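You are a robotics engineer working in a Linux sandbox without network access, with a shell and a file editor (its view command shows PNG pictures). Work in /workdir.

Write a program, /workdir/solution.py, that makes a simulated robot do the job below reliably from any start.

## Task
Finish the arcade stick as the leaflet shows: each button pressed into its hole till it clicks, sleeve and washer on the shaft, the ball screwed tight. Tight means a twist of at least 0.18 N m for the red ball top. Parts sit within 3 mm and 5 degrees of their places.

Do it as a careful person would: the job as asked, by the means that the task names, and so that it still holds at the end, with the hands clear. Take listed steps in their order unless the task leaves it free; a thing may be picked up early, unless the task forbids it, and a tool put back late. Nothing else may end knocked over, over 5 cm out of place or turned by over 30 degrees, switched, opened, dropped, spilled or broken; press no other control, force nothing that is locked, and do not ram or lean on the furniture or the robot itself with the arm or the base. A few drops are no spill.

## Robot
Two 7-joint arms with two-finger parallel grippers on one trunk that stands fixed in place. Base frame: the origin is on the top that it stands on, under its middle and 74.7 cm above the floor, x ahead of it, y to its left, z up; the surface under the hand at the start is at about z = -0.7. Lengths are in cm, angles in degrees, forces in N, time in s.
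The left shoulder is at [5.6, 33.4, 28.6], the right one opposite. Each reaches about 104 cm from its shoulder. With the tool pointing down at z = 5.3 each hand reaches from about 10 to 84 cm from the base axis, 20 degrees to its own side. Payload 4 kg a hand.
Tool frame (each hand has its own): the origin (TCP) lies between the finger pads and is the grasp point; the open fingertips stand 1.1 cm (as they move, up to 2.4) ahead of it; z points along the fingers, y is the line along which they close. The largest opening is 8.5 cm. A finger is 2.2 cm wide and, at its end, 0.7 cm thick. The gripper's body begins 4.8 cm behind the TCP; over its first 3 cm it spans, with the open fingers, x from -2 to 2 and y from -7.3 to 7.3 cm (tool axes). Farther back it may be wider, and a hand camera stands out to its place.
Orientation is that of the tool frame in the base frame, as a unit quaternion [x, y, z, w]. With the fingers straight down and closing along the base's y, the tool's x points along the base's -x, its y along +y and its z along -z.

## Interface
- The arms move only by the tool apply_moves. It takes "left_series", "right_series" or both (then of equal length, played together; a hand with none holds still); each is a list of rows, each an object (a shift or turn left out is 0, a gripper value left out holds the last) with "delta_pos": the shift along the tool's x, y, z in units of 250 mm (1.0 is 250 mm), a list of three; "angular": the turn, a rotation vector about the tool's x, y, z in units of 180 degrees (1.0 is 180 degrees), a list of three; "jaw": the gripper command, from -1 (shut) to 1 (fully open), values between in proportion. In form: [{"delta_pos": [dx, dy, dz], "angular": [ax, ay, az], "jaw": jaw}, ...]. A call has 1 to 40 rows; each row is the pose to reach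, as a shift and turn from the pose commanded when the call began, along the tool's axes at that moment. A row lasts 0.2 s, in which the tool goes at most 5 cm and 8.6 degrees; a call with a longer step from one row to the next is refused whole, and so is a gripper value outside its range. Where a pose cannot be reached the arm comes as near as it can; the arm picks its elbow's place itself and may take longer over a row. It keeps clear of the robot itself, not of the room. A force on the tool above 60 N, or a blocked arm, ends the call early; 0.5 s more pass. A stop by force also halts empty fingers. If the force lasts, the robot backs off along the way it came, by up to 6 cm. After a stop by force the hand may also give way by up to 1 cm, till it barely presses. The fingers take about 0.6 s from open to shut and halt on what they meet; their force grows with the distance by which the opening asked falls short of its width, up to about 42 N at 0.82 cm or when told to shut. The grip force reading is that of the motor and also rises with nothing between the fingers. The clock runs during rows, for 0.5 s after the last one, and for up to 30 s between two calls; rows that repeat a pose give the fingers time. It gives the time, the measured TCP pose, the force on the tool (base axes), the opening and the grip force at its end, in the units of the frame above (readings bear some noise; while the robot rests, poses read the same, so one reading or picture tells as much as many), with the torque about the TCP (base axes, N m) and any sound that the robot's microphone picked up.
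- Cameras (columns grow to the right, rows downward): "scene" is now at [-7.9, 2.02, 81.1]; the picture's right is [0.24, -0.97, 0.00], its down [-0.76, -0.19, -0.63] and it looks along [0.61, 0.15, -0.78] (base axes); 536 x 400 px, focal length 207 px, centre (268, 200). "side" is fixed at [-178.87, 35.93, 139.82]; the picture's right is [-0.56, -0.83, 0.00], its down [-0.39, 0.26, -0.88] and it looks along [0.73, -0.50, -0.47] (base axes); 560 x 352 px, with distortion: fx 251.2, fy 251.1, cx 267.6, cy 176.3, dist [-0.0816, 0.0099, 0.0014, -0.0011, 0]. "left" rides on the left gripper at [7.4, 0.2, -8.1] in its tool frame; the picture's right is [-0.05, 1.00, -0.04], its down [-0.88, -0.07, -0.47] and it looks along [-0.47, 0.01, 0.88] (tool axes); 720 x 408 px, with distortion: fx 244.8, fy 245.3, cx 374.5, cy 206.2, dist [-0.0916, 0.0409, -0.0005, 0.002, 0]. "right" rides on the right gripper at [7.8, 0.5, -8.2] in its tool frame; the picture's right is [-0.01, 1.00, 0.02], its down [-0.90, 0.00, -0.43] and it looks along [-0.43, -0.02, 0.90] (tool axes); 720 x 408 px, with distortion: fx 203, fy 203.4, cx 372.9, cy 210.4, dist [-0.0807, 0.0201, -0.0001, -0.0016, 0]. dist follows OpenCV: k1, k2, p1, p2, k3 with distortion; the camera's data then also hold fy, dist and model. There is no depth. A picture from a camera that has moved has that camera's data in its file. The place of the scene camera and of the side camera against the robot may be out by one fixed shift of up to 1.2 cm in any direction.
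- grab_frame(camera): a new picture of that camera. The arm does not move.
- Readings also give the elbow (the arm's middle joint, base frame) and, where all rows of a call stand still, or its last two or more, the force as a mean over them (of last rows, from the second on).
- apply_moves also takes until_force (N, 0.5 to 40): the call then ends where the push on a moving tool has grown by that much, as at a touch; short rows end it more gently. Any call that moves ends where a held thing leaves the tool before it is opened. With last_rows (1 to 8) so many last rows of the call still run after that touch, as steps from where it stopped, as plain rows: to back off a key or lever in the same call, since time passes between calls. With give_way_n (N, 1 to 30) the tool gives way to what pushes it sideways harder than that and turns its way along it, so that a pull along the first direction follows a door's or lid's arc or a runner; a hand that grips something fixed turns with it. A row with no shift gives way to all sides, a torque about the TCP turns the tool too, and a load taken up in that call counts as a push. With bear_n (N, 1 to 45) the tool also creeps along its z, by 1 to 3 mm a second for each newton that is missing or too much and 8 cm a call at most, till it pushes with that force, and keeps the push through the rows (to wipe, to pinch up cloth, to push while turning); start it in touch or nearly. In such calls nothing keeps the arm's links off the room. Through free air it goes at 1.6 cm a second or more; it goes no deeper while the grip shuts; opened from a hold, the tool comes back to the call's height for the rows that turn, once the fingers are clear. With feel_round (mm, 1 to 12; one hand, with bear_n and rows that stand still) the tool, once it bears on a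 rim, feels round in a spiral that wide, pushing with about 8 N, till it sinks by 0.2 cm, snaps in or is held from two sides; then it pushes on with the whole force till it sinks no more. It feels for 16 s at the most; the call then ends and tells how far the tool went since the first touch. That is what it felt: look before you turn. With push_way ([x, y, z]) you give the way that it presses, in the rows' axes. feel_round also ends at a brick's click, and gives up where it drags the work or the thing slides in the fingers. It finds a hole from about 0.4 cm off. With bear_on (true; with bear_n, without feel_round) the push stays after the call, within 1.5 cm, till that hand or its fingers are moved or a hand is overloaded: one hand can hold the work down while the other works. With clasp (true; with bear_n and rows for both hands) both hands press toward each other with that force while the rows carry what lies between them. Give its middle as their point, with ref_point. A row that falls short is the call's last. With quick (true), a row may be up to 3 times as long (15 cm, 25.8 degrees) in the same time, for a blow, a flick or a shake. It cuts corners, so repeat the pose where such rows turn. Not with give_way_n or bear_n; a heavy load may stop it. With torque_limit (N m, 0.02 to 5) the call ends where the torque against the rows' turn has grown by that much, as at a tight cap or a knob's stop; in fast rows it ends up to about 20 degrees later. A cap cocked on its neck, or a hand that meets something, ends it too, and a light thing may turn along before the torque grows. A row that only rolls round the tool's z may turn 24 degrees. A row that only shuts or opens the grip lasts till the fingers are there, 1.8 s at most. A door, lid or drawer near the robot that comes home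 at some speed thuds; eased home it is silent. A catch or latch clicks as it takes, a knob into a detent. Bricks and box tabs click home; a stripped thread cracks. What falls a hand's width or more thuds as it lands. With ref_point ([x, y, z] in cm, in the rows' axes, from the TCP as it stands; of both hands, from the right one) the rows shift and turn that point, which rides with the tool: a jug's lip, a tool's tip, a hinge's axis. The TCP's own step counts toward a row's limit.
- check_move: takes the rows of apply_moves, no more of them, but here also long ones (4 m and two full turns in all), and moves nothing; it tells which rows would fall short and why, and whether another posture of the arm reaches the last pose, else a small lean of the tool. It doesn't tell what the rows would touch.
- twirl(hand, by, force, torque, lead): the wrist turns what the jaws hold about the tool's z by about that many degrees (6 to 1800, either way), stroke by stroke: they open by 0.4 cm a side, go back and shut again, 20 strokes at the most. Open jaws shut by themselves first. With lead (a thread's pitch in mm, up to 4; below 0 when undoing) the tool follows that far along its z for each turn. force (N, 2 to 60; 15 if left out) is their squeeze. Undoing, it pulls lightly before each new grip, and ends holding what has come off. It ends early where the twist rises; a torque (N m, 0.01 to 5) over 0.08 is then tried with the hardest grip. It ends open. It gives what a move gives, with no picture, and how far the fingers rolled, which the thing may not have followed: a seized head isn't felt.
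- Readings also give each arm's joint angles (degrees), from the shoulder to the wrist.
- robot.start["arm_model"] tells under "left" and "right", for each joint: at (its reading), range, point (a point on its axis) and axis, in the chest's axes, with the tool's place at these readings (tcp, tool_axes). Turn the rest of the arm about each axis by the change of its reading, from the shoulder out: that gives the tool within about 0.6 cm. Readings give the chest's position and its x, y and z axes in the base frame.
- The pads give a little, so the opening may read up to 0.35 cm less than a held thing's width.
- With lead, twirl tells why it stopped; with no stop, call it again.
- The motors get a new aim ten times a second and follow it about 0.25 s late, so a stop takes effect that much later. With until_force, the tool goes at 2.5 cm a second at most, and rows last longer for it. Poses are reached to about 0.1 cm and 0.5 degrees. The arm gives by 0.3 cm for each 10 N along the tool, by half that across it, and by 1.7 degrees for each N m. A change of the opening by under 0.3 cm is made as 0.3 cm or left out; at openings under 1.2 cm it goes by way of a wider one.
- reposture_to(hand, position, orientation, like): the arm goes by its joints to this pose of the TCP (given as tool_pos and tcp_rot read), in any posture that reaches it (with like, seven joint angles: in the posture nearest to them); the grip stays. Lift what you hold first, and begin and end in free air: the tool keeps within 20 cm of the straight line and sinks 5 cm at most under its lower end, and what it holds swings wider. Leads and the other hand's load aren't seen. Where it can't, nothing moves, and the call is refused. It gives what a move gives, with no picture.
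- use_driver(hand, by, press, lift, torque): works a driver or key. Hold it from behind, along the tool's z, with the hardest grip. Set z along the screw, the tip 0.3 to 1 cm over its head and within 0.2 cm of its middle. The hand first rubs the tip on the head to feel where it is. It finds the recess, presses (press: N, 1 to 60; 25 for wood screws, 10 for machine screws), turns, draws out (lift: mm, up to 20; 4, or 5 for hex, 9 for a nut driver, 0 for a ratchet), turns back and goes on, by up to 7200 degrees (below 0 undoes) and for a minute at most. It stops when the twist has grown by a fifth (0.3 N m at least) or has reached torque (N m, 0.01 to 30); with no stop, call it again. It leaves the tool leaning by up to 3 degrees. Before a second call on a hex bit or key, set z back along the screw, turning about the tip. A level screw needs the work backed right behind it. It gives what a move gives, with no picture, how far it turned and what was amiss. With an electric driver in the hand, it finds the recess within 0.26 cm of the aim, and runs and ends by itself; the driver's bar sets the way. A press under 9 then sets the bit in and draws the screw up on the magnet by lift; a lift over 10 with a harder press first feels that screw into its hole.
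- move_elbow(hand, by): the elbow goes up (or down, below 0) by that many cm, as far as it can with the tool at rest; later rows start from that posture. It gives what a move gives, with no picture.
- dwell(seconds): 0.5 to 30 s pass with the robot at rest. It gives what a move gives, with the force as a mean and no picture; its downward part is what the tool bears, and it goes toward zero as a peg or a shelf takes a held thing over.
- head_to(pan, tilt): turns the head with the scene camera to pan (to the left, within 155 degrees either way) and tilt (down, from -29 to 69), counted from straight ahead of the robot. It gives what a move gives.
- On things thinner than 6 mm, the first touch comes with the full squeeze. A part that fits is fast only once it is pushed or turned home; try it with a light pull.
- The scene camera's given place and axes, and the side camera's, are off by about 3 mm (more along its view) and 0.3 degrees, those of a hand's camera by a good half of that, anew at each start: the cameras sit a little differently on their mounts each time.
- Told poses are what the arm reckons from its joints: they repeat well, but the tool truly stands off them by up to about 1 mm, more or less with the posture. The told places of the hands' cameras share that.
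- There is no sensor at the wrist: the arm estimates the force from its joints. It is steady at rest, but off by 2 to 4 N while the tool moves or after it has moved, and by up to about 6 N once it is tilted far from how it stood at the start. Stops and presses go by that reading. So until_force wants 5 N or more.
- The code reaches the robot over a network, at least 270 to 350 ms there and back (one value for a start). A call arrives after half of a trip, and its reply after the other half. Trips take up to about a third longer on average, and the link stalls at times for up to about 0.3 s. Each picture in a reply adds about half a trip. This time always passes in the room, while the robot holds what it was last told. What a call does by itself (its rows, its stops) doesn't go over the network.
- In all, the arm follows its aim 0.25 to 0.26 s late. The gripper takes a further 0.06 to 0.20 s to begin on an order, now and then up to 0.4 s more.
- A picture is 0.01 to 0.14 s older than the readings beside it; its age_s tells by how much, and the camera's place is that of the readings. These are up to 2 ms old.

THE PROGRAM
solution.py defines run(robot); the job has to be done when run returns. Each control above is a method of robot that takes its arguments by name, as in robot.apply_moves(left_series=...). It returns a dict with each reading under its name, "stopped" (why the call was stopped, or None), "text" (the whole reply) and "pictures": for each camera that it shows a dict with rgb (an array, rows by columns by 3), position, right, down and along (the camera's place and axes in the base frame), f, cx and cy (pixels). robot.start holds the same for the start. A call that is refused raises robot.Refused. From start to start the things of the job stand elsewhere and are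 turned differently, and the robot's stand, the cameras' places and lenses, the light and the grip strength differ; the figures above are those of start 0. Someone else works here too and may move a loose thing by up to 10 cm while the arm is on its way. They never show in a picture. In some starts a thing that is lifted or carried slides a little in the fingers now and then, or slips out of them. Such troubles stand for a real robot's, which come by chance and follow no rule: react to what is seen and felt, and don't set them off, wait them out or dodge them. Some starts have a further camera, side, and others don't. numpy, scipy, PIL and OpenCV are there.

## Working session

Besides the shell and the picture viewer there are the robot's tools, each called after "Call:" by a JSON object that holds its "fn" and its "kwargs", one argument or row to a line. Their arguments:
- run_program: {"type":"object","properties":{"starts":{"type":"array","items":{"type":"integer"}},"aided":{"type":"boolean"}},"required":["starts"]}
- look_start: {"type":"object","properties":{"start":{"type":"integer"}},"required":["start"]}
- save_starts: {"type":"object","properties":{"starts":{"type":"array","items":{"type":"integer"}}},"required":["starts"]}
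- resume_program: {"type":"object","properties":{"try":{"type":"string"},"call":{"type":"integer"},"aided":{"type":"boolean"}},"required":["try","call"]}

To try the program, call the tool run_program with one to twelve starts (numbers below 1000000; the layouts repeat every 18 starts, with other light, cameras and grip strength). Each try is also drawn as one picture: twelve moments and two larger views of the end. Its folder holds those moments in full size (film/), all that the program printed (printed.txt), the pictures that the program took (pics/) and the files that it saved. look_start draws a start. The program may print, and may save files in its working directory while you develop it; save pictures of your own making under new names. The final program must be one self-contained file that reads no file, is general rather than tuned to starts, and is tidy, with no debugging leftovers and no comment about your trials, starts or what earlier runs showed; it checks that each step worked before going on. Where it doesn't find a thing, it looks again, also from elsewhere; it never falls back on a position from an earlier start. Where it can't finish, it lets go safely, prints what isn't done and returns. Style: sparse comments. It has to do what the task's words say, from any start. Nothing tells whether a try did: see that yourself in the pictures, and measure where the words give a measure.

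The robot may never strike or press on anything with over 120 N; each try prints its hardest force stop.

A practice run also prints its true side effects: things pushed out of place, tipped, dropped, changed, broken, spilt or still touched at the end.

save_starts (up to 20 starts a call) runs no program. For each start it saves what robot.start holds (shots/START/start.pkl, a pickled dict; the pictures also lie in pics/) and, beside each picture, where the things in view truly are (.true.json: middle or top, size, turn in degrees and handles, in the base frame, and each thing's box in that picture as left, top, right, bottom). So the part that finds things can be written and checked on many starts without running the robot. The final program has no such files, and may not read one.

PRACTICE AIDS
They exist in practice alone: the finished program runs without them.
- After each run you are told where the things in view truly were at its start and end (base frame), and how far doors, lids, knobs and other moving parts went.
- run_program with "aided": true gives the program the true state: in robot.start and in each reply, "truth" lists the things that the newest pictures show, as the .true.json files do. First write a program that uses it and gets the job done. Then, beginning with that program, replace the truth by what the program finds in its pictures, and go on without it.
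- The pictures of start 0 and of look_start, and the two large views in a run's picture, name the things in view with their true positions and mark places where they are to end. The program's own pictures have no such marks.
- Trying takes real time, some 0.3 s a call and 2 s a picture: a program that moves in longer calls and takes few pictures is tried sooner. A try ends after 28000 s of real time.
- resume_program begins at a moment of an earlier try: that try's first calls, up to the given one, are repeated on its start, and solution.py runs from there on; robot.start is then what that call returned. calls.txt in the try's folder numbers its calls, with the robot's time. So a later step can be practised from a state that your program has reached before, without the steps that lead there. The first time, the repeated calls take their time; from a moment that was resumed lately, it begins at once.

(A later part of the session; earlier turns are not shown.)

```bash
cd /workdir && cat src/a_vision.py
```

```text
"""Finishes the arcade stick: buttons, sleeve, washer and ball top. Lengths are in cm."""
import itertools
from collections import namedtuple
from functools import lru_cache

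import cv2
import numpy as np
from scipy.spatial.transform import Rotation

X, Y, Z = np.eye(3)

# A part is a stack of cylinders (radius, bottom, top) above its foot.
LARGE = ((1.36, 0, 0.6), (1.46, 0.6, 2.0), (1.7, 2.0, 2.3), (1.25, 2.3, 3.05))
SMALL = ((1.06, 0, 0.6), (1.16, 0.6, 2.0), (1.4, 2.0, 2.3), (0.95, 2.3, 3.05))
SLEEVE = ((0.62, 0, 3.4),)
SLEEVE_BORE = 0.38
WASHER = ((1.9, 0, 0.3),)
BALL = ((1.75, 0, 3.3),)
BALL_MIDDLE = 1.55
# The tilts in degrees at which parts may come to rest, and the most that counts as upright.
TOPPLED = {LARGE: 82, SMALL: 82, SLEEVE: 90, WASHER: 20}
UPRIGHT = 10
# The tilts of a button that has fallen across a hole, and how deep it then dips in.
COCKED = ((14, 1.0), (35, 1.4), (58, 0.9), (115, 0.4))
HUES = dict(red=357, orange=21, yellow=48, green=130, teal=178, blue=221, purple=265)

# The case's frame lies in the middle of its panel, with the stick toward -x.
CASE_HALF = np.array([15.0, 9.5])
CASE_HEIGHT = 4.5
BAR = ((-13.05, 4.55), (-1.6, 5.04))
SHAFT = (-9.2, -1.8)
SHAFT_TOP = 4.3
BARE_SPOTS = ((-5.3, 2.6), (-12.0, 2.7), (-12.0, -6.5), (-6.0, -6.8))

Step = namedtuple("Step", "name shape colour place seat")
LEAFLET = [
    Step("small orange button", SMALL, "orange", (2.8, 6.4), -2.0),
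    Step("small purple button", SMALL, "purple", (6.8, 6.4), -2.0),
    Step("small white button", SMALL, "white", (10.8, 6.4), -2.0),
    Step("upper red button", LARGE, "red", (-1.2, -0.8), -2.0),
    Step("upper yellow button", LARGE, "yellow", (2.8, 0.6), -2.0),
    Step("upper green button", LARGE, "green", (6.8, 0.6), -2.0),
    Step("upper blue button", LARGE, "blue", (10.8, 0.0), -2.0),
    Step("lower white button", LARGE, "white", (-1.2, -5.1), -2.0),
    Step("lower red button", LARGE, "red", (2.8, -3.7), -2.0),
    Step("lower yellow button", LARGE, "yellow", (6.8, -3.7), -2.0),
    Step("lower green button", LARGE, "green", (10.8, -4.3), -2.0),
    Step("sleeve", SLEEVE, "black", SHAFT, 0.0),
    Step("washer", WASHER, "black", SHAFT, 0.0),
    Step("ball top", BALL, "red", SHAFT, 3.4),
]
BUTTONS = LEAFLET[:11]


def norm(v):
    return np.linalg.norm(v, axis=-1)


def unit(v):
    return v / np.maximum(norm(v), 1e-9)[..., None]


def turn(axis, degrees):
    return Rotation.from_rotvec(np.asarray(axis, float) * degrees, degrees=True).as_matrix()


def rotvec(matrix):
    return Rotation.from_matrix(matrix).as_rotvec(degrees=True)


def wrap(degrees):
    return (degrees + 180) % 360 - 180


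def bearing(v):
    return np.degrees(np.arctan2(v[1], v[0]))


def fingertip(width):
    """How far the fingertips stand ahead of the TCP at this opening."""
    return np.sqrt(5.7 ** 2 - (width / 2 - 0.65) ** 2) - 3.3


class Pose:
    def __init__(self, pos=(0, 0, 0), rot=np.eye(3)):
        self.pos, self.rot = np.array(pos, float), np.array(rot, float)

    def __call__(self, points):
        return np.asarray(points, float) @ self.rot.T + self.pos

    def __mul__(self, other):
        return Pose(self(other.pos), self.rot @ other.rot)

    def __add__(self, shift):
        return Pose(self.pos + shift, self.rot)

    def inverse(self):
        return Pose(-self.pos @ self.rot, self.rot.T)


def tilt_of(rot):
    return np.degrees(np.arccos(np.clip(rot[2, 2], -1, 1)))


def middle_of(shape, pose):
    return pose((BALL_MIDDLE if shape is BALL else shape[-1][2] / 2) * Z)


def underside(shape, pose):
    """The height of a part's lowest point."""
    if shape is BALL:
        return middle_of(BALL, pose)[2] - BALL[0][0]
    sine = norm(pose.rot[:2, 2])
    return min(pose(end * Z)[2] - radius * sine for radius, *ends in shape for end in ends)


def resting(shape, point, yaw, tilt):
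    """The pose of a part that rests over this point of a floor, with its top tilted toward that bearing."""
    pose = Pose(rot=turn(Z, yaw) @ turn(Y, tilt))
    return pose + (point - [*middle_of(shape, pose)[:2], underside(shape, pose)])


def ball_pose(middle, hole):
    pose = Pose(rot=turn(Z, bearing(-hole)) @ turn(Y, np.degrees(np.arccos(-hole[2]))))
    return pose + (middle - middle_of(BALL, pose))


def beyond(case, points):
    """The level distance of points from the case; below 0 over it."""
    over = np.abs(case.inverse()(points)[..., :2]) - CASE_HALF
    return norm(np.maximum(over, 0)) + np.minimum(over.max(-1), 0)


def tone(rgb, colour):
    """A level that is higher on a thing of this colour than around it."""
    r, g, b = rgb[..., 0], rgb[..., 1], rgb[..., 2]
    top = np.maximum(np.maximum(r, g), b)
    if colour == "lit":
        return 1.5 * np.log(top + 60)
    if colour == "white":
        return np.log(np.minimum(np.minimum(r, g), b) + 60)
    if colour == "black":
        return -1.5 * np.log(top / 2 + (r + g + b) / 6 + 60)
    u, v = (r - (g + b) / 2) / (top + 25), 0.866 * (g - b) / (top + 25)
    cos, sin = float(np.cos(np.radians(HUES[colour]))), float(np.sin(np.radians(HUES[colour])))
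    along, across = u * cos + v * sin, np.abs(v * cos - u * sin)
    return 1.5 * np.maximum(along - 1.5 * np.maximum(across - 0.3 * along, 0), -0.1)


class View:
    """A picture from a hand's camera. The hand's mount corrects the camera's told pose."""

    def __init__(self, picture, hand, tool, width, case=None):
        self.rgb = cv2.GaussianBlur(np.asarray(picture["rgb"], np.float32), (0, 0), 0.7)
        u, _, vt = np.linalg.svd(np.array([picture[k] for k in ("right", "down", "along")], float))
        self.told = Pose(picture["position"], (u @ vt).T)
        self.focal = np.array([picture["f"], picture.get("fy", picture["f"])])
        self.centre = np.array([picture["cx"], picture["cy"]])
        self.dist = picture.get("dist", [0] * 5)
        self.hand, self.tool, self.case = hand, tool, case
        self.clear = self.beside_gripper(width)

    @property
    def camera(self):
        return self.told * self.hand.mount

    def pixels(self, points):
        q = self.camera.inverse()(points)
        depth = np.maximum(q[..., 2], np.hypot(q[..., 0], q[..., 1]) / 2.6 + 1e-6)
        x, y = q[..., 0] / depth, q[..., 1] / depth
        k1, k2, p1, p2, k3 = self.dist
        r = x * x + y * y
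        gain = 1 + r * (k1 + r * (k2 + r * k3))
        bent = [x * gain + 2 * p1 * x * y + p2 * (r + 2 * x * x), y * gain + p1 * (r + 2 * y * y) + 2 * p2 * x * y]
        return np.stack(bent, -1) * self.focal + self.centre

    def beside_gripper(self, width):
        clear = np.zeros(self.rgb.shape[:2], np.float32)
        clear[4:-4, 4:-4] = 1
        tip, half = fingertip(width), width / 2
        pad = [(1.1, half, tip), (1.1, half + 0.75, tip), (1.1, half, tip - 3.8), (1.4, half + 1.2, tip - 3.8)]
        link = [(2.0, half + 0.1, tip - 3.7), (2.0, half + 2.6, tip - 4.3), (2.0, 0.6, -9.5), (2.0, 6.5, -9.5)]
        palm = [(3.9, 0, -7.2), (3.9, 4.5, -7.2), (1.5, 0, -5.6), (1.5, 4.5, -5.6), (3.9, 0, -9.5), (3.9, 4.5, -9.5)]
        for side, corners in itertools.product((-1, 1), (pad, link, palm)):
            box = np.array([(x * face, y * side, z) for x, y, z in corners for face in (-1, 1)])
            uv = self.pixels(self.tool(box))
            cv2.fillConvexPoly(clear, cv2.convexHull(np.round(uv).astype(np.int32)), 0)
        return cv2.erode(clear, np.ones((3, 3)))

    def sees(self, points):
        """Which of the points lie in the picture, hidden neither by the gripper nor by the case's panel."""
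        shows, eye = sample(self.clear, self.pixels(points)) > 0.99, self.camera.pos
        if self.case and eye[2] > self.case.pos[2]:
            depth = np.maximum(self.case.pos[2] - 0.1 - points[..., 2:], 0)
            crossing = points + (eye - points) * depth / (depth + eye[2] - self.case.pos[2])
            shows &= (depth[..., 0] == 0) | (beyond(self.case, crossing) > 0)
        return shows

    def project(self, points, tangents):
        """Pixels of edge points, and their outward normals in the picture."""
        uv = self.pixels(points)
        way = unit(self.pixels(points + 0.01 * tangents) - uv)
        return uv, np.stack([-way[..., 1], way[..., 0]], -1)

    @lru_cache(maxsize=12)
    def slopes(self, colour):
        level = cv2.GaussianBlur(tone(self.rgb, colour), (0, 0), 0.8) / 8
        return np.dstack([cv2.Sobel(level, cv2.CV_32F, 1, 0), cv2.Sobel(level, cv2.CV_32F, 0, 1), self.clear])

    def agreement(self, uv, normals, colour):
        """How well, from 0 to 1, an edge of that colour runs through each pixel, and which of them show."""
        got = sample(self.slopes(colour), uv)
        size, shows = norm(got[..., :2]), got[..., 2] > 0.99
        inward = np.maximum(-(got[..., :2] * normals).sum(-1), 0) / (size + 1e-9)
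        faint = 0.012 if colour == "black" else 0.025
        return inward ** 6 * size ** 2 / (size ** 2 + faint ** 2) * shows, shows

    def match(self, points, tangents, colour, reach):
        """Seeks the edge across each point: gives its offset (px), a weight, and pixels per cm of shift."""
        uv, normals = self.project(points, tangents)
        rate = np.stack([((self.pixels(points + 0.01 * e) - uv) * normals).sum(-1) for e in (X, Y, Z)], -1) * 100
        span = np.maximum(reach * norm(rate), 1.5)
        count = int(2 * min(span.max(), 30)) + 4
        offsets = np.arange(-count, count + 1) / 2
        lines = uv[:, None] + offsets[:, None] * normals[:, None]
        along = normals[:, None, ::-1] * (1, -1)
        rgb = sum(sample(self.rgb, lines + k * along) for k in (-1, 0, 1)) / 3
        level, shows = tone(rgb, colour), sample(self.clear, lines) > 0.99
        step = norm(rgb[:, :-4] - rgb[:, 4:])
        before, middle, after, offsets = step[:, :-2], step[:, 1:-1], step[:, 2:], offsets[3:-3]
        peak = (middle > before) & (middle >= after) & shows[:, :-6] & shows[:, 6:]
        fall = np.maximum(level[:, 1:-5] - level[:, 5:-1], 0) * peak
        merit = fall * np.maximum(1 - (offsets / (span[:, None] + 1)) ** 2, 0)
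        at = np.arange(len(uv)), merit.argmax(1)
        fine = (before[at] - after[at]) / np.minimum(before[at] + after[at] - 2 * middle[at], -1e-9) / 4
        strength = fall[at] * (merit[at] > 0)
        weight = strength ** 2 / (strength ** 2 + (0.3 * np.percentile(strength, 85) + 0.01) ** 2)
        return offsets[at[1]] + np.clip(fine, -0.5, 0.5), weight, rate


def sample(image, uv):
    flat = np.asarray(uv, np.float32).reshape(-1, 2)
    padded = np.zeros((len(flat) // 512 + 1, 512, 2), np.float32)
    padded.reshape(-1, 2)[:len(flat)] = flat
    got = cv2.remap(image, padded, None, cv2.INTER_LINEAR).reshape(-1, *image.shape[2:])
    return got[:len(flat)].reshape(uv.shape[:-1] + image.shape[2:])


def circle(count):
    angles = (np.arange(count) + 0.5) * 2 * np.pi / count
    return np.stack([np.cos(angles), np.sin(angles), 0 * angles], -1)


def pierces(eye, points, cylinder):
    """Whether the rays from the eye through the points pass through an upright cylinder at the origin."""
    radius, bottom, top = cylinder
    rays = points - eye
    slope = rays[:, :2] / np.where(np.abs(rays[:, 2:]) < 1e-6, 1e-6, rays[:, 2:])
    start, run = eye[:2] + slope * (bottom - eye[2]), slope * (top - bottom)
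    share = np.clip(-(start * run).sum(1) / ((run * run).sum(1) + 1e-12), 0, 1)
    return norm(start + share[:, None] * run) < radius


def outline(shape, eye):
    """A part's silhouette in its own frame: points, and tangents that run anticlockwise for the eye."""
    if shape is BALL:
        radius, way = shape[0][0], eye - BALL_MIDDLE * Z
        sine, ahead = radius / norm(way), unit(way)
        side = unit(np.cross(ahead, X if abs(ahead[0]) < 0.9 else Y))
        normals = circle(48) @ [side, np.cross(ahead, side), ahead] * np.sqrt(1 - sine ** 2) + sine * ahead
        points = BALL_MIDDLE * Z + radius * normals
        return points, unit(np.cross(eye - points, normals))
    found = []
    for cylinder in shape:
        radius, bottom, top = cylinder
        ring = circle(int(30 * radius) + 4)
        pieces = []
        for height, face in ((bottom, -1), (top, 1)):
            points = radius * ring + height * Z
            wall, lid = ((eye - points) * ring).sum(1), (eye[2] - height) * face
            normals = ring * abs(lid) + np.outer(np.abs(wall), face * Z)
            pieces.append(np.hstack([points, normals])[wall * lid < 0])
        if norm(eye[:2]) > radius:
            count = int((top - bottom) * norm(eye[:2]) / norm(eye) / 0.2)
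            opening = np.degrees(np.arccos(radius / norm(eye[:2])))
            for side in (-1, 1):
                normal = turn(Z, bearing(eye) + side * opening)[:, 0]
                heights = np.linspace(bottom, top, count + 2)[1:-1]
                pieces.append(np.hstack([radius * normal + np.outer(heights, Z), np.tile(normal, (count, 1))]))
        piece = np.vstack(pieces)
        for other in shape:
            if other is not cylinder:
                piece = piece[~pierces(eye, piece[:, :3] + 0.06 * unit(piece[:, 3:]), other)]
        found.append(piece)
    found = np.vstack(found)
    return found[:, :3], unit(np.cross(eye - found[:, :3], found[:, 3:]))


def rims(shape, eye):
    """The near rims of a button's flange and cap, where a lit top meets a shaded wall."""
    points, tangents = [], []
    for radius, bottom, top in shape[-2:]:
        ring = circle(int(30 * radius) + 4)
        rim = radius * ring + top * Z
        near = ((unit(eye - rim) * ring).sum(1) > 0.17) & (eye[2] > top)
        points.append(rim[near])
        tangents.append(np.cross(Z, ring)[near])
    return np.vstack(points), np.vstack(tangents)


def silhouette(step):
    radius, _, top = step.shape[-1]
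    shape = step.shape + ((0.55 * radius, top, top + 0.2),) if len(step.shape) > 1 else step.shape
    return lambda eye: [(*outline(shape, eye), step.colour)]


def part_edges(step):
    """The edges of an upright part."""
    if len(step.shape) > 1:
        return lambda eye: [(*outline(step.shape, eye), step.colour), (*rims(step.shape, eye), "lit")]
    if step.shape is SLEEVE:
        bore = circle(14) * SLEEVE_BORE + SLEEVE[0][2] * Z, np.cross(Z, circle(14)), "black"
        return lambda eye: [(*outline(step.shape, eye), step.colour)] + [bore] * bool(unit(eye)[2] > 0.6)
    return silhouette(step)


def case_edges(fitted):
    """The edges that the case shows once these steps are done: open holes, fitted buttons and the teal bar."""
    def edges(eye):
        groups = []
        for step in BUTTONS:
            middle = np.array([*step.place, 0])
            if step in fitted:
                foot = middle + step.seat * Z
                for trace, colour in ((outline, step.colour), (rims, "lit")):
                    points, tangents = trace(step.shape[-2:], eye - foot)
                    groups.append((points + foot, tangents, colour, step))
            else:
                # Only a hole's near rim is sharp in any light; the far wall may be bright or dark.
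                radius, ring = step.shape[1][0], circle(48)
                near = (unit(eye - middle - radius * ring) * ring).sum(1) > -0.04
                groups.append((middle + radius * ring[near], np.cross(Z, ring[near]), "black", step))
        (left, low), (right, high) = BAR
        points = [(x, y, 0) for y in (low, high) for x in np.linspace(left + 0.3, right - 0.3, 24)]
        points += [(x, (low + high) / 2, 0) for x in (left, right) for _ in range(3)]
        groups.append((np.array(points), np.repeat([X, -X, -Y, Y], [24, 24, 3, 3], axis=0), "teal", None))
        points, tangents = (np.vstack([group[k] for group in groups]) for k in (0, 1))
        sizes = [len(group[0]) for group in groups]
        colours = np.repeat([group[2] for group in groups], sizes)
        hidden = np.zeros(len(points), bool)
        for step in fitted:
            foot = np.array([*step.place, step.seat])
            others = np.repeat([group[3] is not step for group in groups], sizes)
            for radius, bottom, top in step.shape[-2:]:
                hidden |= others & pierces(eye - foot, points - foot, (radius + 0.15, bottom, top))
        keeps = {colour: (colours == colour) & ~hidden for colour in sorted(set(colours))}
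        return [(points[keep], tangents[keep], colour) for colour, keep in keeps.items()]
    return edges


def shown(view, edges, pose):
    """The model's edges in the base frame, as far as the picture shows them."""
    for points, tangents, colour in edges(pose.inverse()(view.camera.pos)):
        keep = view.sees(pose(points))
        if keep.any():
            yield pose(points[keep]), tangents[keep] @ pose.rot.T, colour


def support(view, edges, pose, least=0.5):
    """The share of the model's visible edges that the picture bears out, if at least so many are visible."""
    marks = []
    for points, tangents, colour in shown(view, edges, pose):
        offset, weight, rate = view.match(points, tangents, colour, 0.15)
        close = np.exp(-(offset / (0.9 + 0.04 * norm(rate))) ** 2) * (weight > 0)
        marks.extend(close * np.sqrt(view.agreement(*view.project(points, tangents), colour)[0]))
    whole = sum(len(group[0]) for group in edges(pose.inverse()(view.camera.pos)))
    return sum(marks) / max(len(marks), least * whole)


def fit(views, edges, pose, spread, reaches=(0.4, 0.25, 0.12, 0.1), calibrate=False):
    """Moves a model onto the edges in the views. spread: how far it may be off (3 x cm, 3 x degrees)."""
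    spread = np.maximum([*spread, *np.repeat([0.2, 0.25], 3) * calibrate, 0.4], 1e-5)
    total = np.zeros(13)
    for reach in reaches:
        rows = [np.zeros((0, 15))]
        for view in views:
            camera = view.camera
            for points, tangents, colour in shown(view, edges, pose):
                offset, weight, rate = view.match(points, tangents, colour, reach)
                swing, pan = (np.radians(np.cross(points - pivot.pos, rate)) for pivot in (pose, camera))
                rows.append(np.column_stack([rate, swing, -rate @ camera.rot, -pan @ camera.rot,
                                             np.ones(len(rate)), offset, weight]))
        rows = np.vstack(rows)
        rates, offsets, weights = rows[:, :13] * spread, rows[:, 13], rows[:, 14]
        change = np.zeros(13)
        for scale in (4, 2, 1, 0.6, 0.6):
            trust = weights / (1 + ((offsets - rates @ change) / scale) ** 2) ** 2
            change = np.linalg.solve(rates.T * trust @ rates + np.eye(13), rates.T @ (trust * offsets) - total)
        total[:12] += change[:12]
        change *= spread
        pose = Pose(pose.pos + change[:3], turn(change[3:6], 1) @ pose.rot)
        if calibrate:
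            views[0].hand.mount *= Pose(change[6:9], turn(change[9:12], 1))
    return pose


def spots(view, colour, radius, grid, pitch):
    """How much more of the colour lies within the radius of each grid point than around it."""
    uv = view.pixels(grid)
    shows = sample(view.clear, uv) * (unit(view.camera.pos - grid)[..., 2] > 0.45).astype(np.float32)
    level = tone(sample(view.rgb, uv), colour) * shows
    inner, outer = (cv2.GaussianBlur(level, (0, 0), k * radius / pitch)
                    / (cv2.GaussianBlur(shows, (0, 0), k * radius / pitch) + 1e-6) for k in (0.5, 1.1))
    return (inner - outer) * (shows > 0.99)


def plane(middle, reach, pitch):
    line = np.arange(-round(reach / pitch), round(reach / pitch) + 1) * pitch
    return middle + line[:, None, None] * X + line[None, :, None] * Y


def spot_case(view, fitted, middle, reach):
    """The likeliest poses of the case, found by the pattern of its holes and buttons."""
    pitch, rim = 0.3, 50
    grid = plane(middle, reach + rim * pitch, pitch)
    marks = [(step.place, step.colour if step in fitted else "black") for step in BUTTONS]
    marks += [((x, (BAR[0][1] + BAR[1][1]) / 2), "teal") for x in np.linspace(BAR[0][0] + 1, BAR[1][0] - 1, 4)]
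    maps = {colour: np.tanh(spots(view, colour, 0.7 if colour == "teal" else 1.5, grid, pitch) / 0.25)
            for colour in {colour for _, colour in marks}}
    size, found = len(grid) - 2 * rim, []
    for yaw in range(0, 360, 3):
        rot, score = turn(Z, yaw), 0
        for place, colour in marks:
            i, j = np.round(rot[:2, :2] @ place / pitch).astype(int) + rim
            score = score + maps[colour][i:i + size, j:j + size]
        i, j = np.unravel_index(score.argmax(), score.shape)
        found.append((score[i, j], Pose(grid[i + rim, j + rim], rot)))
    return [pose for _, pose in sorted(found, key=lambda entry: -entry[0])[:3]]


def scan(views, edges, pose, reach, pitch):
    """Shifts a model level till it lines up best with the edges in the views. Gives a score and the pose."""
    shifts, score = plane(np.zeros(3), reach, pitch).reshape(-1, 3), 0
    for view in views:
        for points, tangents, colour in edges(pose.inverse()(view.camera.pos)):
            normals = view.project(pose(points), tangents @ pose.rot.T)[1]
            marks, shows = view.agreement(view.pixels(pose(points) + shifts[:, None]), normals, colour)
            score = score + marks.sum(1) / np.maximum(shows.sum(1), 0.6 * len(points) + 1e-9)
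    return score.max(), pose + shifts[score.argmax()]


def colour_of(view, shape, pose):
    """The colour name, among those of parts of this shape, that fits what lies at the pose."""
    radius, _, top = shape[-1]
    ring = circle(24) * radius * (0.5 if shape in (LARGE, SMALL, BALL) else 0.75) + 0.9 * top * Z
    rgb = np.median(sample(view.rgb, view.pixels(pose(ring))), 0)
    hue, saturation, value = cv2.cvtColor(rgb[None, None] / 255, cv2.COLOR_RGB2HSV)[0, 0]
    if saturation < 0.3 or value < 0.2:
        return "white" if value > 0.45 else "black"
    names = {step.colour for step in LEAFLET if step.shape is shape} & set(HUES)
    off, name = min([(abs(wrap(hue - HUES[name])), name) for name in names] + [(28, "other")])
    return name


def has_cap(view, pose):
    """Over 1 where a large button's bright cap stands out from its flange. The ball is shaded smoothly."""
    (radius, _, top), ring = LARGE[-1], circle(36)
    ring = ring[(unit(pose.inverse()(view.camera.pos) - radius * ring - top * Z) * ring).sum(1) > -0.1]
    rim = pose(radius * ring + top * Z)
    outward = unit(np.cross(np.cross(Z, ring) @ pose.rot.T, view.camera.pos - rim))
    lines = rim[:, None] + np.linspace(-0.6, 0.2, 9)[:, None] * outward[:, None]
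    rgb = sample(view.rgb, view.pixels(lines))
    level = np.dstack([tone(rgb, "lit"), np.log(rgb.sum(-1) + 90)])
    fall = level[:, :-3] - level[:, 3:]
    sudden = fall[:, 3:5].max(1) - 2 * np.maximum(fall[:, 0], 0)
    return max(np.median(sudden, 0) + np.percentile(fall[:, 3:].max(1), 30, 0)) / 0.16


def covers(shape, eye, points, margin):
    """Whether the eye sees these points in line with a part, all in the part's frame."""
    if shape is BALL:
        return norm(np.cross(unit(points - eye), BALL_MIDDLE * Z - eye)) < shape[0][0] + margin
    return np.any([pierces(eye, points, np.add(cylinder, (margin, -margin, margin))) for cylinder in shape], 0)


def clutter(view, middle, reach, parts):
    """Points at the height of the middle where the picture shows edges of other things than these parts."""
    grid = plane(middle, reach, 0.1)
    level = cv2.GaussianBlur(np.log(sample(view.rgb, view.pixels(grid)) + 40), (0, 0), 1)
    sharp = np.abs(level - cv2.GaussianBlur(level, (0, 0), 2)).mean(2)
    shows = view.sees(grid)
    for shape, pose in parts:
        local = pose.inverse()
        shows &= ~covers(shape, local(view.camera.pos), local(grid).reshape(-1, 3), 0.1).reshape(shows.shape)
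    sharp *= cv2.erode(shows.astype(np.uint8), cv2.getStructuringElement(cv2.MORPH_ELLIPSE, (9, 9)))
    return grid[::3, ::3][cv2.dilate(sharp, np.ones((3, 3)))[::3, ::3] > 0.028]


def find_hole(views, middle):
    """The direction from the ball's middle to its hole; None if no view shows it."""
    ways = unit(np.random.default_rng(0).normal(size=(6000, 3)))
    side = unit(np.cross(ways, Z))
    around = circle(12) @ np.stack([side, np.cross(ways, side), ways], 1)
    inner, outer = (middle + 1.65 * unit(ways[:, None] + spread * around) for spread in (0.12, 0.45))
    total, weights = 0, 0.05
    for view in views:
        dark, bright = (np.log(sample(view.rgb, view.pixels(points))[..., 0] + 20) for points in (inner, outer))
        facing_eye = (unit(view.camera.pos - inner.mean(1)) * ways).sum(1)
        weight = np.maximum(facing_eye - 0.2, 0) * view.sees(outer).all(1)
        total, weights = total + weight * (np.percentile(bright, 20, 1) - dark.mean(1)), weights + weight
    depth = total / weights
    log("hole", depth.max(), ways[depth.argmax()])  #D
    return ways[depth.argmax()] if depth.max() > 0.16 else None


def blobs(views, step, middle, reach):
    """The likeliest places of the step's part at the height of the middle, by its colour."""
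    grid = plane(middle, reach, 0.25)
    level = np.min([spots(view, step.colour, max(step.shape)[0], grid, 0.25) for view in views], 0)
    peaks = (level == cv2.dilate(level, np.ones((7, 7)))) & (level > 0.01)
    return grid[peaks][np.argsort(-level[peaks])[:8 if step.colour in HUES else 48]]


def rating(views, edges, pose):
    return np.prod([support(view, edges, pose) for view in views]) ** (1 / len(views))


def distinct(shape, found):
    """The best of the (score, pose) pairs at each place."""
    found = sorted(found, key=lambda entry: -entry[0])
    places = np.array([middle_of(shape, pose)[:2] for _, pose in found])
    return [entry for k, entry in enumerate(found) if all(norm(places[:k] - places[k]) > 1.5)]


def find_upright(views, step, middle, reach):
    """Upright parts of the step's kind that stand at about the height of the middle, as (score, pose)."""
    edges, found = part_edges(step), []
    for point in blobs(views, step, middle + (0.5 if step.shape is BALL else 0.75) * step.shape[-1][2] * Z, reach):
        pose = scan(views, edges, Pose([*point[:2], middle[2]]), 1.2, 0.15)[1]
        pose = fit(views, edges, pose, (1, 1, 0.4, 0, 0, 0), (0.35, 0.2, 0.1))
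        score = rating(views, edges, pose)
        if score > 0.2 and colour_of(views[0], step.shape, pose) == step.colour:
            if step.colour == "red":
                capped = np.mean([has_cap(view, pose) for view in views]) > 1
                score *= 0.55 if capped == (step.shape is BALL) else 1
            found.append((score, pose))
    return distinct(step.shape, found)


def find_toppled(views, step, middle, reach):
    """Parts of the step's kind that lie or lean there, as (score, pose)."""
    def ends(eye):
        points, tangents, colour = edges(eye)[0]
        across = np.abs(tangents[:, 2]) < 0.7
        return [(points[across], tangents[across], colour)]
    if step.shape is BALL:
        return []
    edges, found = silhouette(step), []
    holes = views[0].case([(*button.place, 0.5) for button in BUTTONS])
    for point in blobs(views, step, middle + min(max(step.shape)[0], 1.3) * Z, reach)[:24]:
        stances = [(TOPPLED[step.shape], middle[2])]
        if step in BUTTONS and norm(holes - point).min() < 2.5:
            stances += [(tilt, views[0].case.pos[2] - dip) for tilt, dip in COCKED]
        scans = [scan(views, edges, resting(step.shape, np.array([*point[:2], floor]), yaw, tilt), 1.0, 0.2)
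                 for tilt, floor in stances for yaw in range(0, 360, 24)]
        for _, pose in sorted(scans, key=lambda entry: -entry[0])[:3]:
            pose = fit(views, edges, pose, (1, 1, 0.4, 4, 4, 15), (0.4, 0.25, 0.15, 0.1))
            if tilt_of(pose.rot) > UPRIGHT and colour_of(views[0], step.shape, pose) == step.colour:
                score = min(rating(views, edges, pose), rating(views, ends, pose) + 0.15)
                found.append((score - 0.1 * (tilt_of(pose.rot) < 45), pose))
    return distinct(step.shape, found)
```

```bash
cd /workdir && cat src/b_hand.py; cat src/d_dev.py
```

```text
HIGH = 34.0


class Mishap(Exception):
    """Something did not go as it should; the step may be tried again."""


def facing(yaw, lean=0):
    """Fingers down, the camera's side at this bearing, the tips leaned toward that side."""
    return turn(Z, yaw) @ turn(Y, -lean) @ np.diag([1.0, -1.0, -1.0])


def yaw_of(tool):
    return bearing(tool.rot[:, 1]) + 90


def pointing_down(tool):
    return Pose(tool.pos, facing(yaw_of(tool)))


def pinch(point, yaw, lean, depth, width):
    """The tool pose that pinches the point, with the fingers' lowest corner this far below it."""
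    rot, sin, cos = facing(yaw, lean), abs(np.sin(np.radians(lean))), np.cos(np.radians(lean))
    inset = np.clip(depth / (sin + cos), 0.3, 1.1)
    ahead = fingertip(width) - (depth - inset * sin) / cos
    return Pose(point - rot @ [np.sign(lean) * (inset - 1.1), 0, ahead], rot)


def tip_points(width):
    """Points on the ends of the fingers, in the tool's frame."""
    return np.array([(x, (width / 2 + y) * side, fingertip(width))
                     for x in (0, -1.1, 1.1) for y in (0, 0.7) for side in (-1, 1)])


@lru_cache(maxsize=64)
def body_points(width):
    """Points on the outside of the fingers, the gripper's body and the camera, in the tool's frame."""
    def lattice(*spans):
        lines = [np.linspace(low, high, int(np.ceil((high - low) / 1.5)) + 1) for low, high in spans]
        points = np.array(list(itertools.product(*lines)))
        return points[np.isclose(points[..., None], spans).any((1, 2))]
    tip, half = fingertip(width), width / 2
    points = np.vstack([lattice((-1.1, 1.1), (half + 0.85, half + 0.85), (tip - 2.4, tip - 1.2)),
                        lattice((-1.9, 1.9), (half + 0.3, half + 2.4), (tip - 5.3, tip - 3.8)),
                        lattice((-2, 2), (0.7, half + 3.5), (-6.5, -5)),
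                        lattice((-4, 4), (0.7, 3.6), (-15, -7.5)),
                        lattice((6, 10), (0.7, 3), (-8.5, -7))])
    return np.vstack([points, points * (1, -1, 1)])


def gripper_points(width):
    return np.vstack([tip_points(width), body_points(width)])


class Hand:
    def __init__(self, robot, name):
        self.robot, self.name, self.reading = robot, name, robot.start
        self.side = 1 if name == "left" else -1
        model = robot.start["arm_model"][name]
        joints = np.array(model["point"])[[1, 3, 5]]
        self.shoulder = joints[0] @ np.array(robot.start["chest axes"]) + robot.start["chest position"]
        self.links = norm(np.diff([*joints, model["tcp"]], axis=0))
        self.aim, self.mount = self.tool, Pose()
        self.heard = ""
        self.asked = self.width
        self.held = self.taken_at = self.lost_at = None

    @property
    def tool(self):
        rot = Rotation.from_quat(self.reading[self.name + "_tcp_rot"])
        return Pose(self.reading[self.name + "_tool_pos"], rot.as_matrix())

    @property
    def width(self):
        return self.reading[self.name + "_width"]

    @property
    def force(self):
        return np.array(self.reading[self.name + "_wrist_force"])

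    @property
    def joints(self):
        return self.reading[self.name + "_joint angles"]

    def call(self, control, **arguments):
        reply = getattr(self.robot, control)(**arguments)
        if self.name + "_tool_pos" in reply:
            self.reading = reply
        self.heard += str(reply.get("heard", ""))
        if self.held and (self.width < self.asked + 0.15 or "left the tool" in str(reply.get("stopped"))):
            self.held, self.lost_at = None, (self.tool * self.held).pos
        dev_call(self, control, arguments, reply)  #D
        return reply

    def look(self, case=None):
        picture = self.call("grab_frame", camera=self.name)["pictures"][self.name]
        return View(picture, self, self.tool, self.width, case)

    def outward(self, point):
        return bearing(point - self.shoulder)

    def twist(self, tool):
        """How far the tool is rolled from the middle of the wrist's range."""
        return wrap(yaw_of(tool) - self.outward(tool.pos))

    def posture(self, tool):
        """The joint angles for this pose, with the elbow up."""
        upper, fore, last = self.links
        reach = tool.pos - last * tool.rot[:, 2] - self.shoulder
        cosine = (norm(reach) ** 2 - upper ** 2 - fore ** 2) / (2 * upper * fore)
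        elbow = np.arccos(np.clip(cosine, -1, 1))
        shoulder = np.arccos(unit(reach)[2]) - np.arctan2(fore * np.sin(elbow), upper + fore * np.cos(elbow))
        wrist = (turn(Z, bearing(reach)) @ turn(Y, np.degrees(shoulder + elbow))).T @ tool.rot
        bends = np.degrees([shoulder, 0, elbow - max(cosine - 1, 0)])
        return np.array([-bearing(reach), *bends, bearing(wrist[:, 2]), tilt_of(wrist), -bearing(wrist[2])])

    def strain(self, tool):
        """0 for an easy pose, over 1 for one that the arm should not be asked for."""
        _, shoulder, _, elbow, forearm, wrist, roll = self.posture(tool)
        excess = [(shoulder - 62) / 16, (48 - elbow) / 24, (elbow - 126) / 16, (abs(forearm) - 65) / 30,
                  (12 - wrist) / 12, (wrist - 98) / 15, (abs(roll) - 70) / 80]
        return (np.maximum(excess, 0) ** 2).sum()

    def within_reach(self, tool):
        """The nearest pose at this height, in line with the shoulder, that leaves the elbow some room."""
        out = turn(Z, self.outward(tool.pos))[:, 0]
        for shift in sorted(range(-60, 20), key=abs):
            if 30 < self.posture(tool + shift * out)[3] < 138:
                return tool + shift * out
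        raise Mishap("a place is out of reach")

    def path(self, start, end, stride):
        """Poses from start to end, a row apart; the tool rolls the way that the wrist allows."""
        yaws = [self.outward(pose.pos) + self.twist(pose) for pose in (start, end)]
        return self.sweep(start, end, yaws[1] - yaws[0], stride)

    @staticmethod
    def sweep(start, end, roll, stride):
        tilt = rotvec(turn(Z, -roll) @ end.rot @ start.rot.T)
        rows = max(norm(end.pos - start.pos) / stride, np.hypot(roll, norm(tilt)) / 8, 1)
        shares = np.linspace(0, 1, int(np.ceil(rows)) + 1)[1:]
        return [Pose(start.pos + k * (end.pos - start.pos), turn(Z, k * roll) @ turn(tilt, k) @ start.rot)
                for k in shares]

    def play(self, poses, width=None, **options):
        """Plays poses as rows and keeps track of the commanded pose. Gives the reason of a stop, or None."""
        self.asked = self.asked if width is None else width
        for first in range(0, len(poses), 40):
            chunk, rows = poses[first:first + 40], []
            for pose in chunk:
                shift = self.aim.inverse() * pose
                rows.append(dict(delta_pos=(shift.pos / 25).tolist(), angular=(rotvec(shift.rot) / 180).tolist()))
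                if width is not None:
                    rows[-1]["jaw"] = float(np.clip(width / 4.25 - 1, -1, 1))
            reply = self.call("apply_moves", **{self.name + "_series": rows}, **options)
            short = any("out of reach" in key for key in reply)
            self.aim = chunk[-1]
            if reply["stopped"] or short or "bear_n" in options:
                self.aim += (self.tool.pos[2] - self.aim.pos[2]) * Z
                if norm(self.aim.pos - self.tool.pos) > 0.15 or "feel_round" in options or not options:
                    self.aim = self.tool
            if reply["stopped"]:
                return reply["stopped"]
        return None

    def move(self, *goals, width=None, stride=4.0):
        """Moves through free air."""
        poses = [pose for leg in zip((self.aim,) + goals, goals) for pose in self.path(*leg, stride)]
        stopped = self.play(poses, None if self.held else width)
        if stopped:
            raise Mishap(stopped)
        if norm(self.tool.pos - self.aim.pos) > 0.08 or norm(rotvec(self.tool.rot.T @ self.aim.rot)) > 0.4:
            self.aim = self.tool

    def lower(self, goal, stride=0.2):
        """Goes gently to the goal, or till something is touched."""
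        return self.play(self.path(self.aim, goal, stride), until_force=7)

    def bear(self, force, rows=5, shift=0, **options):
        """Presses straight down with this force."""
        if self.aim.rot[2, 2] > -0.998:
            options["push_way"] = (-self.aim.rot[2]).tolist()
        return self.play([self.aim + shift] * rows, bear_n=force, **options)

    def grip(self, width):
        self.play([self.aim] * 2, width)

    def check_hold(self):
        if not self.held:
            raise Mishap("it slipped out of the fingers")

    def let_go(self, rise):
        self.grip(self.width + 0.6)
        self.move(self.aim + rise * Z, stride=1.2)

    def raise_elbow(self):
        highest = self.shoulder[2] + self.links[0] * np.cos(np.radians(self.posture(self.tool)[1]))
        sag = highest - self.reading[self.name + "_elbow"][2]
        if sag > 3:
            self.call("move_elbow", hand=self.name, by=float(sag))

    @property
    def tangled(self):
        """Whether the arm has drifted far from its elbow-up posture."""
        return abs(self.joints[2]) > 70 or self.joints[5] < -20

    def way_up(self):
        """Straight up out of the things on the table, and then to a height above them all."""
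        clear, high = (self.aim + max(height - self.aim.pos[2], 0) * Z for height in (15, HIGH))
        return clear, self.within_reach(pointing_down(high))

    def unwind(self):
        """Rises, rolls the wrist to the middle of its range, and brings the elbow up."""
        clear, high = self.way_up()
        goal = Pose(high.pos, facing(self.outward(high.pos)))
        roll = self.side * self.joints[6]
        roll += wrap(-self.twist(high) - roll)
        self.play(self.sweep(self.aim, clear, 0, 4) + self.sweep(clear, high, 0, 4) + self.sweep(high, goal, roll, 4))
        like = self.posture(goal) * [self.side, 1, 1, 1, 1, 1, 1]
        try:
            self.call("reposture_to", hand=self.name, position=goal.pos.tolist(), like=like.tolist(),
                      orientation=Rotation.from_matrix(goal.rot).as_quat().tolist())
        except self.robot.Refused:
            self.raise_elbow()
        self.aim = self.tool

    def park(self):
        yaw = 35 * self.side
        goal = Pose([*(self.shoulder + 45 * turn(Z, yaw)[:, 0])[:2], HIGH], facing(yaw))
        for again in (False, True):
            if norm(goal.pos - self.aim.pos) > 2:
                if again or self.tangled:
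                    self.unwind()
                self.move(*self.way_up(), goal)


import pickle as _pk, time as _tm
np.set_printoptions(precision=2, suppress=True, linewidth=250)
_D = dict(n=0, t=0, truth=None, views=[], job=None, t0=_tm.time())


def _f(a):
    if isinstance(a, (float, np.floating)): return "%.2f" % a
    if isinstance(a, (list, tuple, np.ndarray)): return "[" + " ".join(_f(b) for b in a) + "]"
    return str(a)


def log(*a):
    with open("log.txt", "a") as f: f.write("%d %.0fs " % (_D["n"], _D["t"]) + " ".join(_f(b) for b in a) + "\n")


def dev_start(job):
    _D["job"] = job


def dev_end(job):
    print("done", len(job.done), "sim %.0f real %.0f cpu %.0f MB %d" % (_D["t"], _tm.time() - _D["t0"], _tm.process_time(), __import__("resource").getrusage(0).ru_maxrss / 1000))


def dev_call(hand, control, args, reply):
    _D["n"] += 1; _D["t"] = reply.get("time", _D["t"]); job = _D["job"]
    if control == "grab_frame":
        _D["truth"] = reply.get("truth")
        pic = {k: v for k, v in reply["pictures"][hand.name].items() if k != "rgb"}
        P = lambda p: p and (p.pos, p.rot)
        with open("views.pkl", "ab") as f:
            _pk.dump(dict(n=_D["n"], hand=hand.name, pic=pic, tool=P(hand.tool), width=hand.width, mount=P(hand.mount), case=P(job.case), done=len(job.done), truth=_D["truth"]), f)
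        return
    o = {k: v for k, v in args.items() if "series" not in k and k not in ("position", "orientation", "hand")}
    with open("moves.txt", "a") as f:
        f.write(" ".join(_f(b) for b in (_D["n"], _D["t"], hand.name[0], control[:5], len(args.get(hand.name + "_series", [])), hand.tool.pos, "yaw %.0f" % yaw_of(hand.tool), "F", hand.force, "w", hand.width, [int(j) for j in hand.reading[hand.name + "_joint angles"]], o or "", reply["stopped"] or "", reply.get("heard", ""), [k for k in reply if "reach" in k] or "")) + "\n")
    if reply.get("heard", "snap") != "snap" or any("reach" in k for k in reply) or (reply["stopped"] and not o):
        log("EVENT", reply["stopped"], reply.get("heard", ""), [k for k in reply if "reach" in k], hand.tool.pos)


def dev_truth(step, pose, rot=np.eye(3)):
    name = {SLEEVE: "shaft sleeve", WASHER: "dust washer", BALL: "red ball top"}.get(step.shape) or ("large " if step.shape is LARGE else "small ") + step.colour + " button"
    T = [t for t in _D["truth"] or [] if t["name"] == name]
    if not T: return ""
    h = {SLEEVE: 1.7, WASHER: .15}.get(step.shape, 1.65)
    t = min(T, key=lambda t: norm(t["centre"] - pose(h * Z)))
    return "TRUTH-est " + _f((t["centre"] - pose(h * Z)) @ rot) + " " + " ".join("%s %s" % (k, _f(v)) for k, v in t.items() if k not in ("name", "centre", "box", "yaw"))


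def dev_state(job):
    P = lambda p: (p.pos.tolist(), p.rot.tolist())
    state = dict(case=P(job.case), mounts=[P(h.mount) for h in job.hands], done=len(job.done), loose=[(LEAFLET.index(e.step), float(e.score), P(e.pose)) for e in job.loose], ground=getattr(job, "ground", np.zeros(0)).tolist())
    with open("states.txt", "a") as f: f.write("%d %r\n" % (_D["n"], state))


def dev_restore(job, state):
    job.case = Pose(*state["case"]); job.done = LEAFLET[:state["done"]]; job.ground = job.upright_at = np.array(state["ground"])
    for h, m in zip(job.hands, state["mounts"]): h.mount = Pose(*m)
    job.loose = [Sighting(LEAFLET[i], s, Pose(*p)) for i, s, p in state["loose"]]
```

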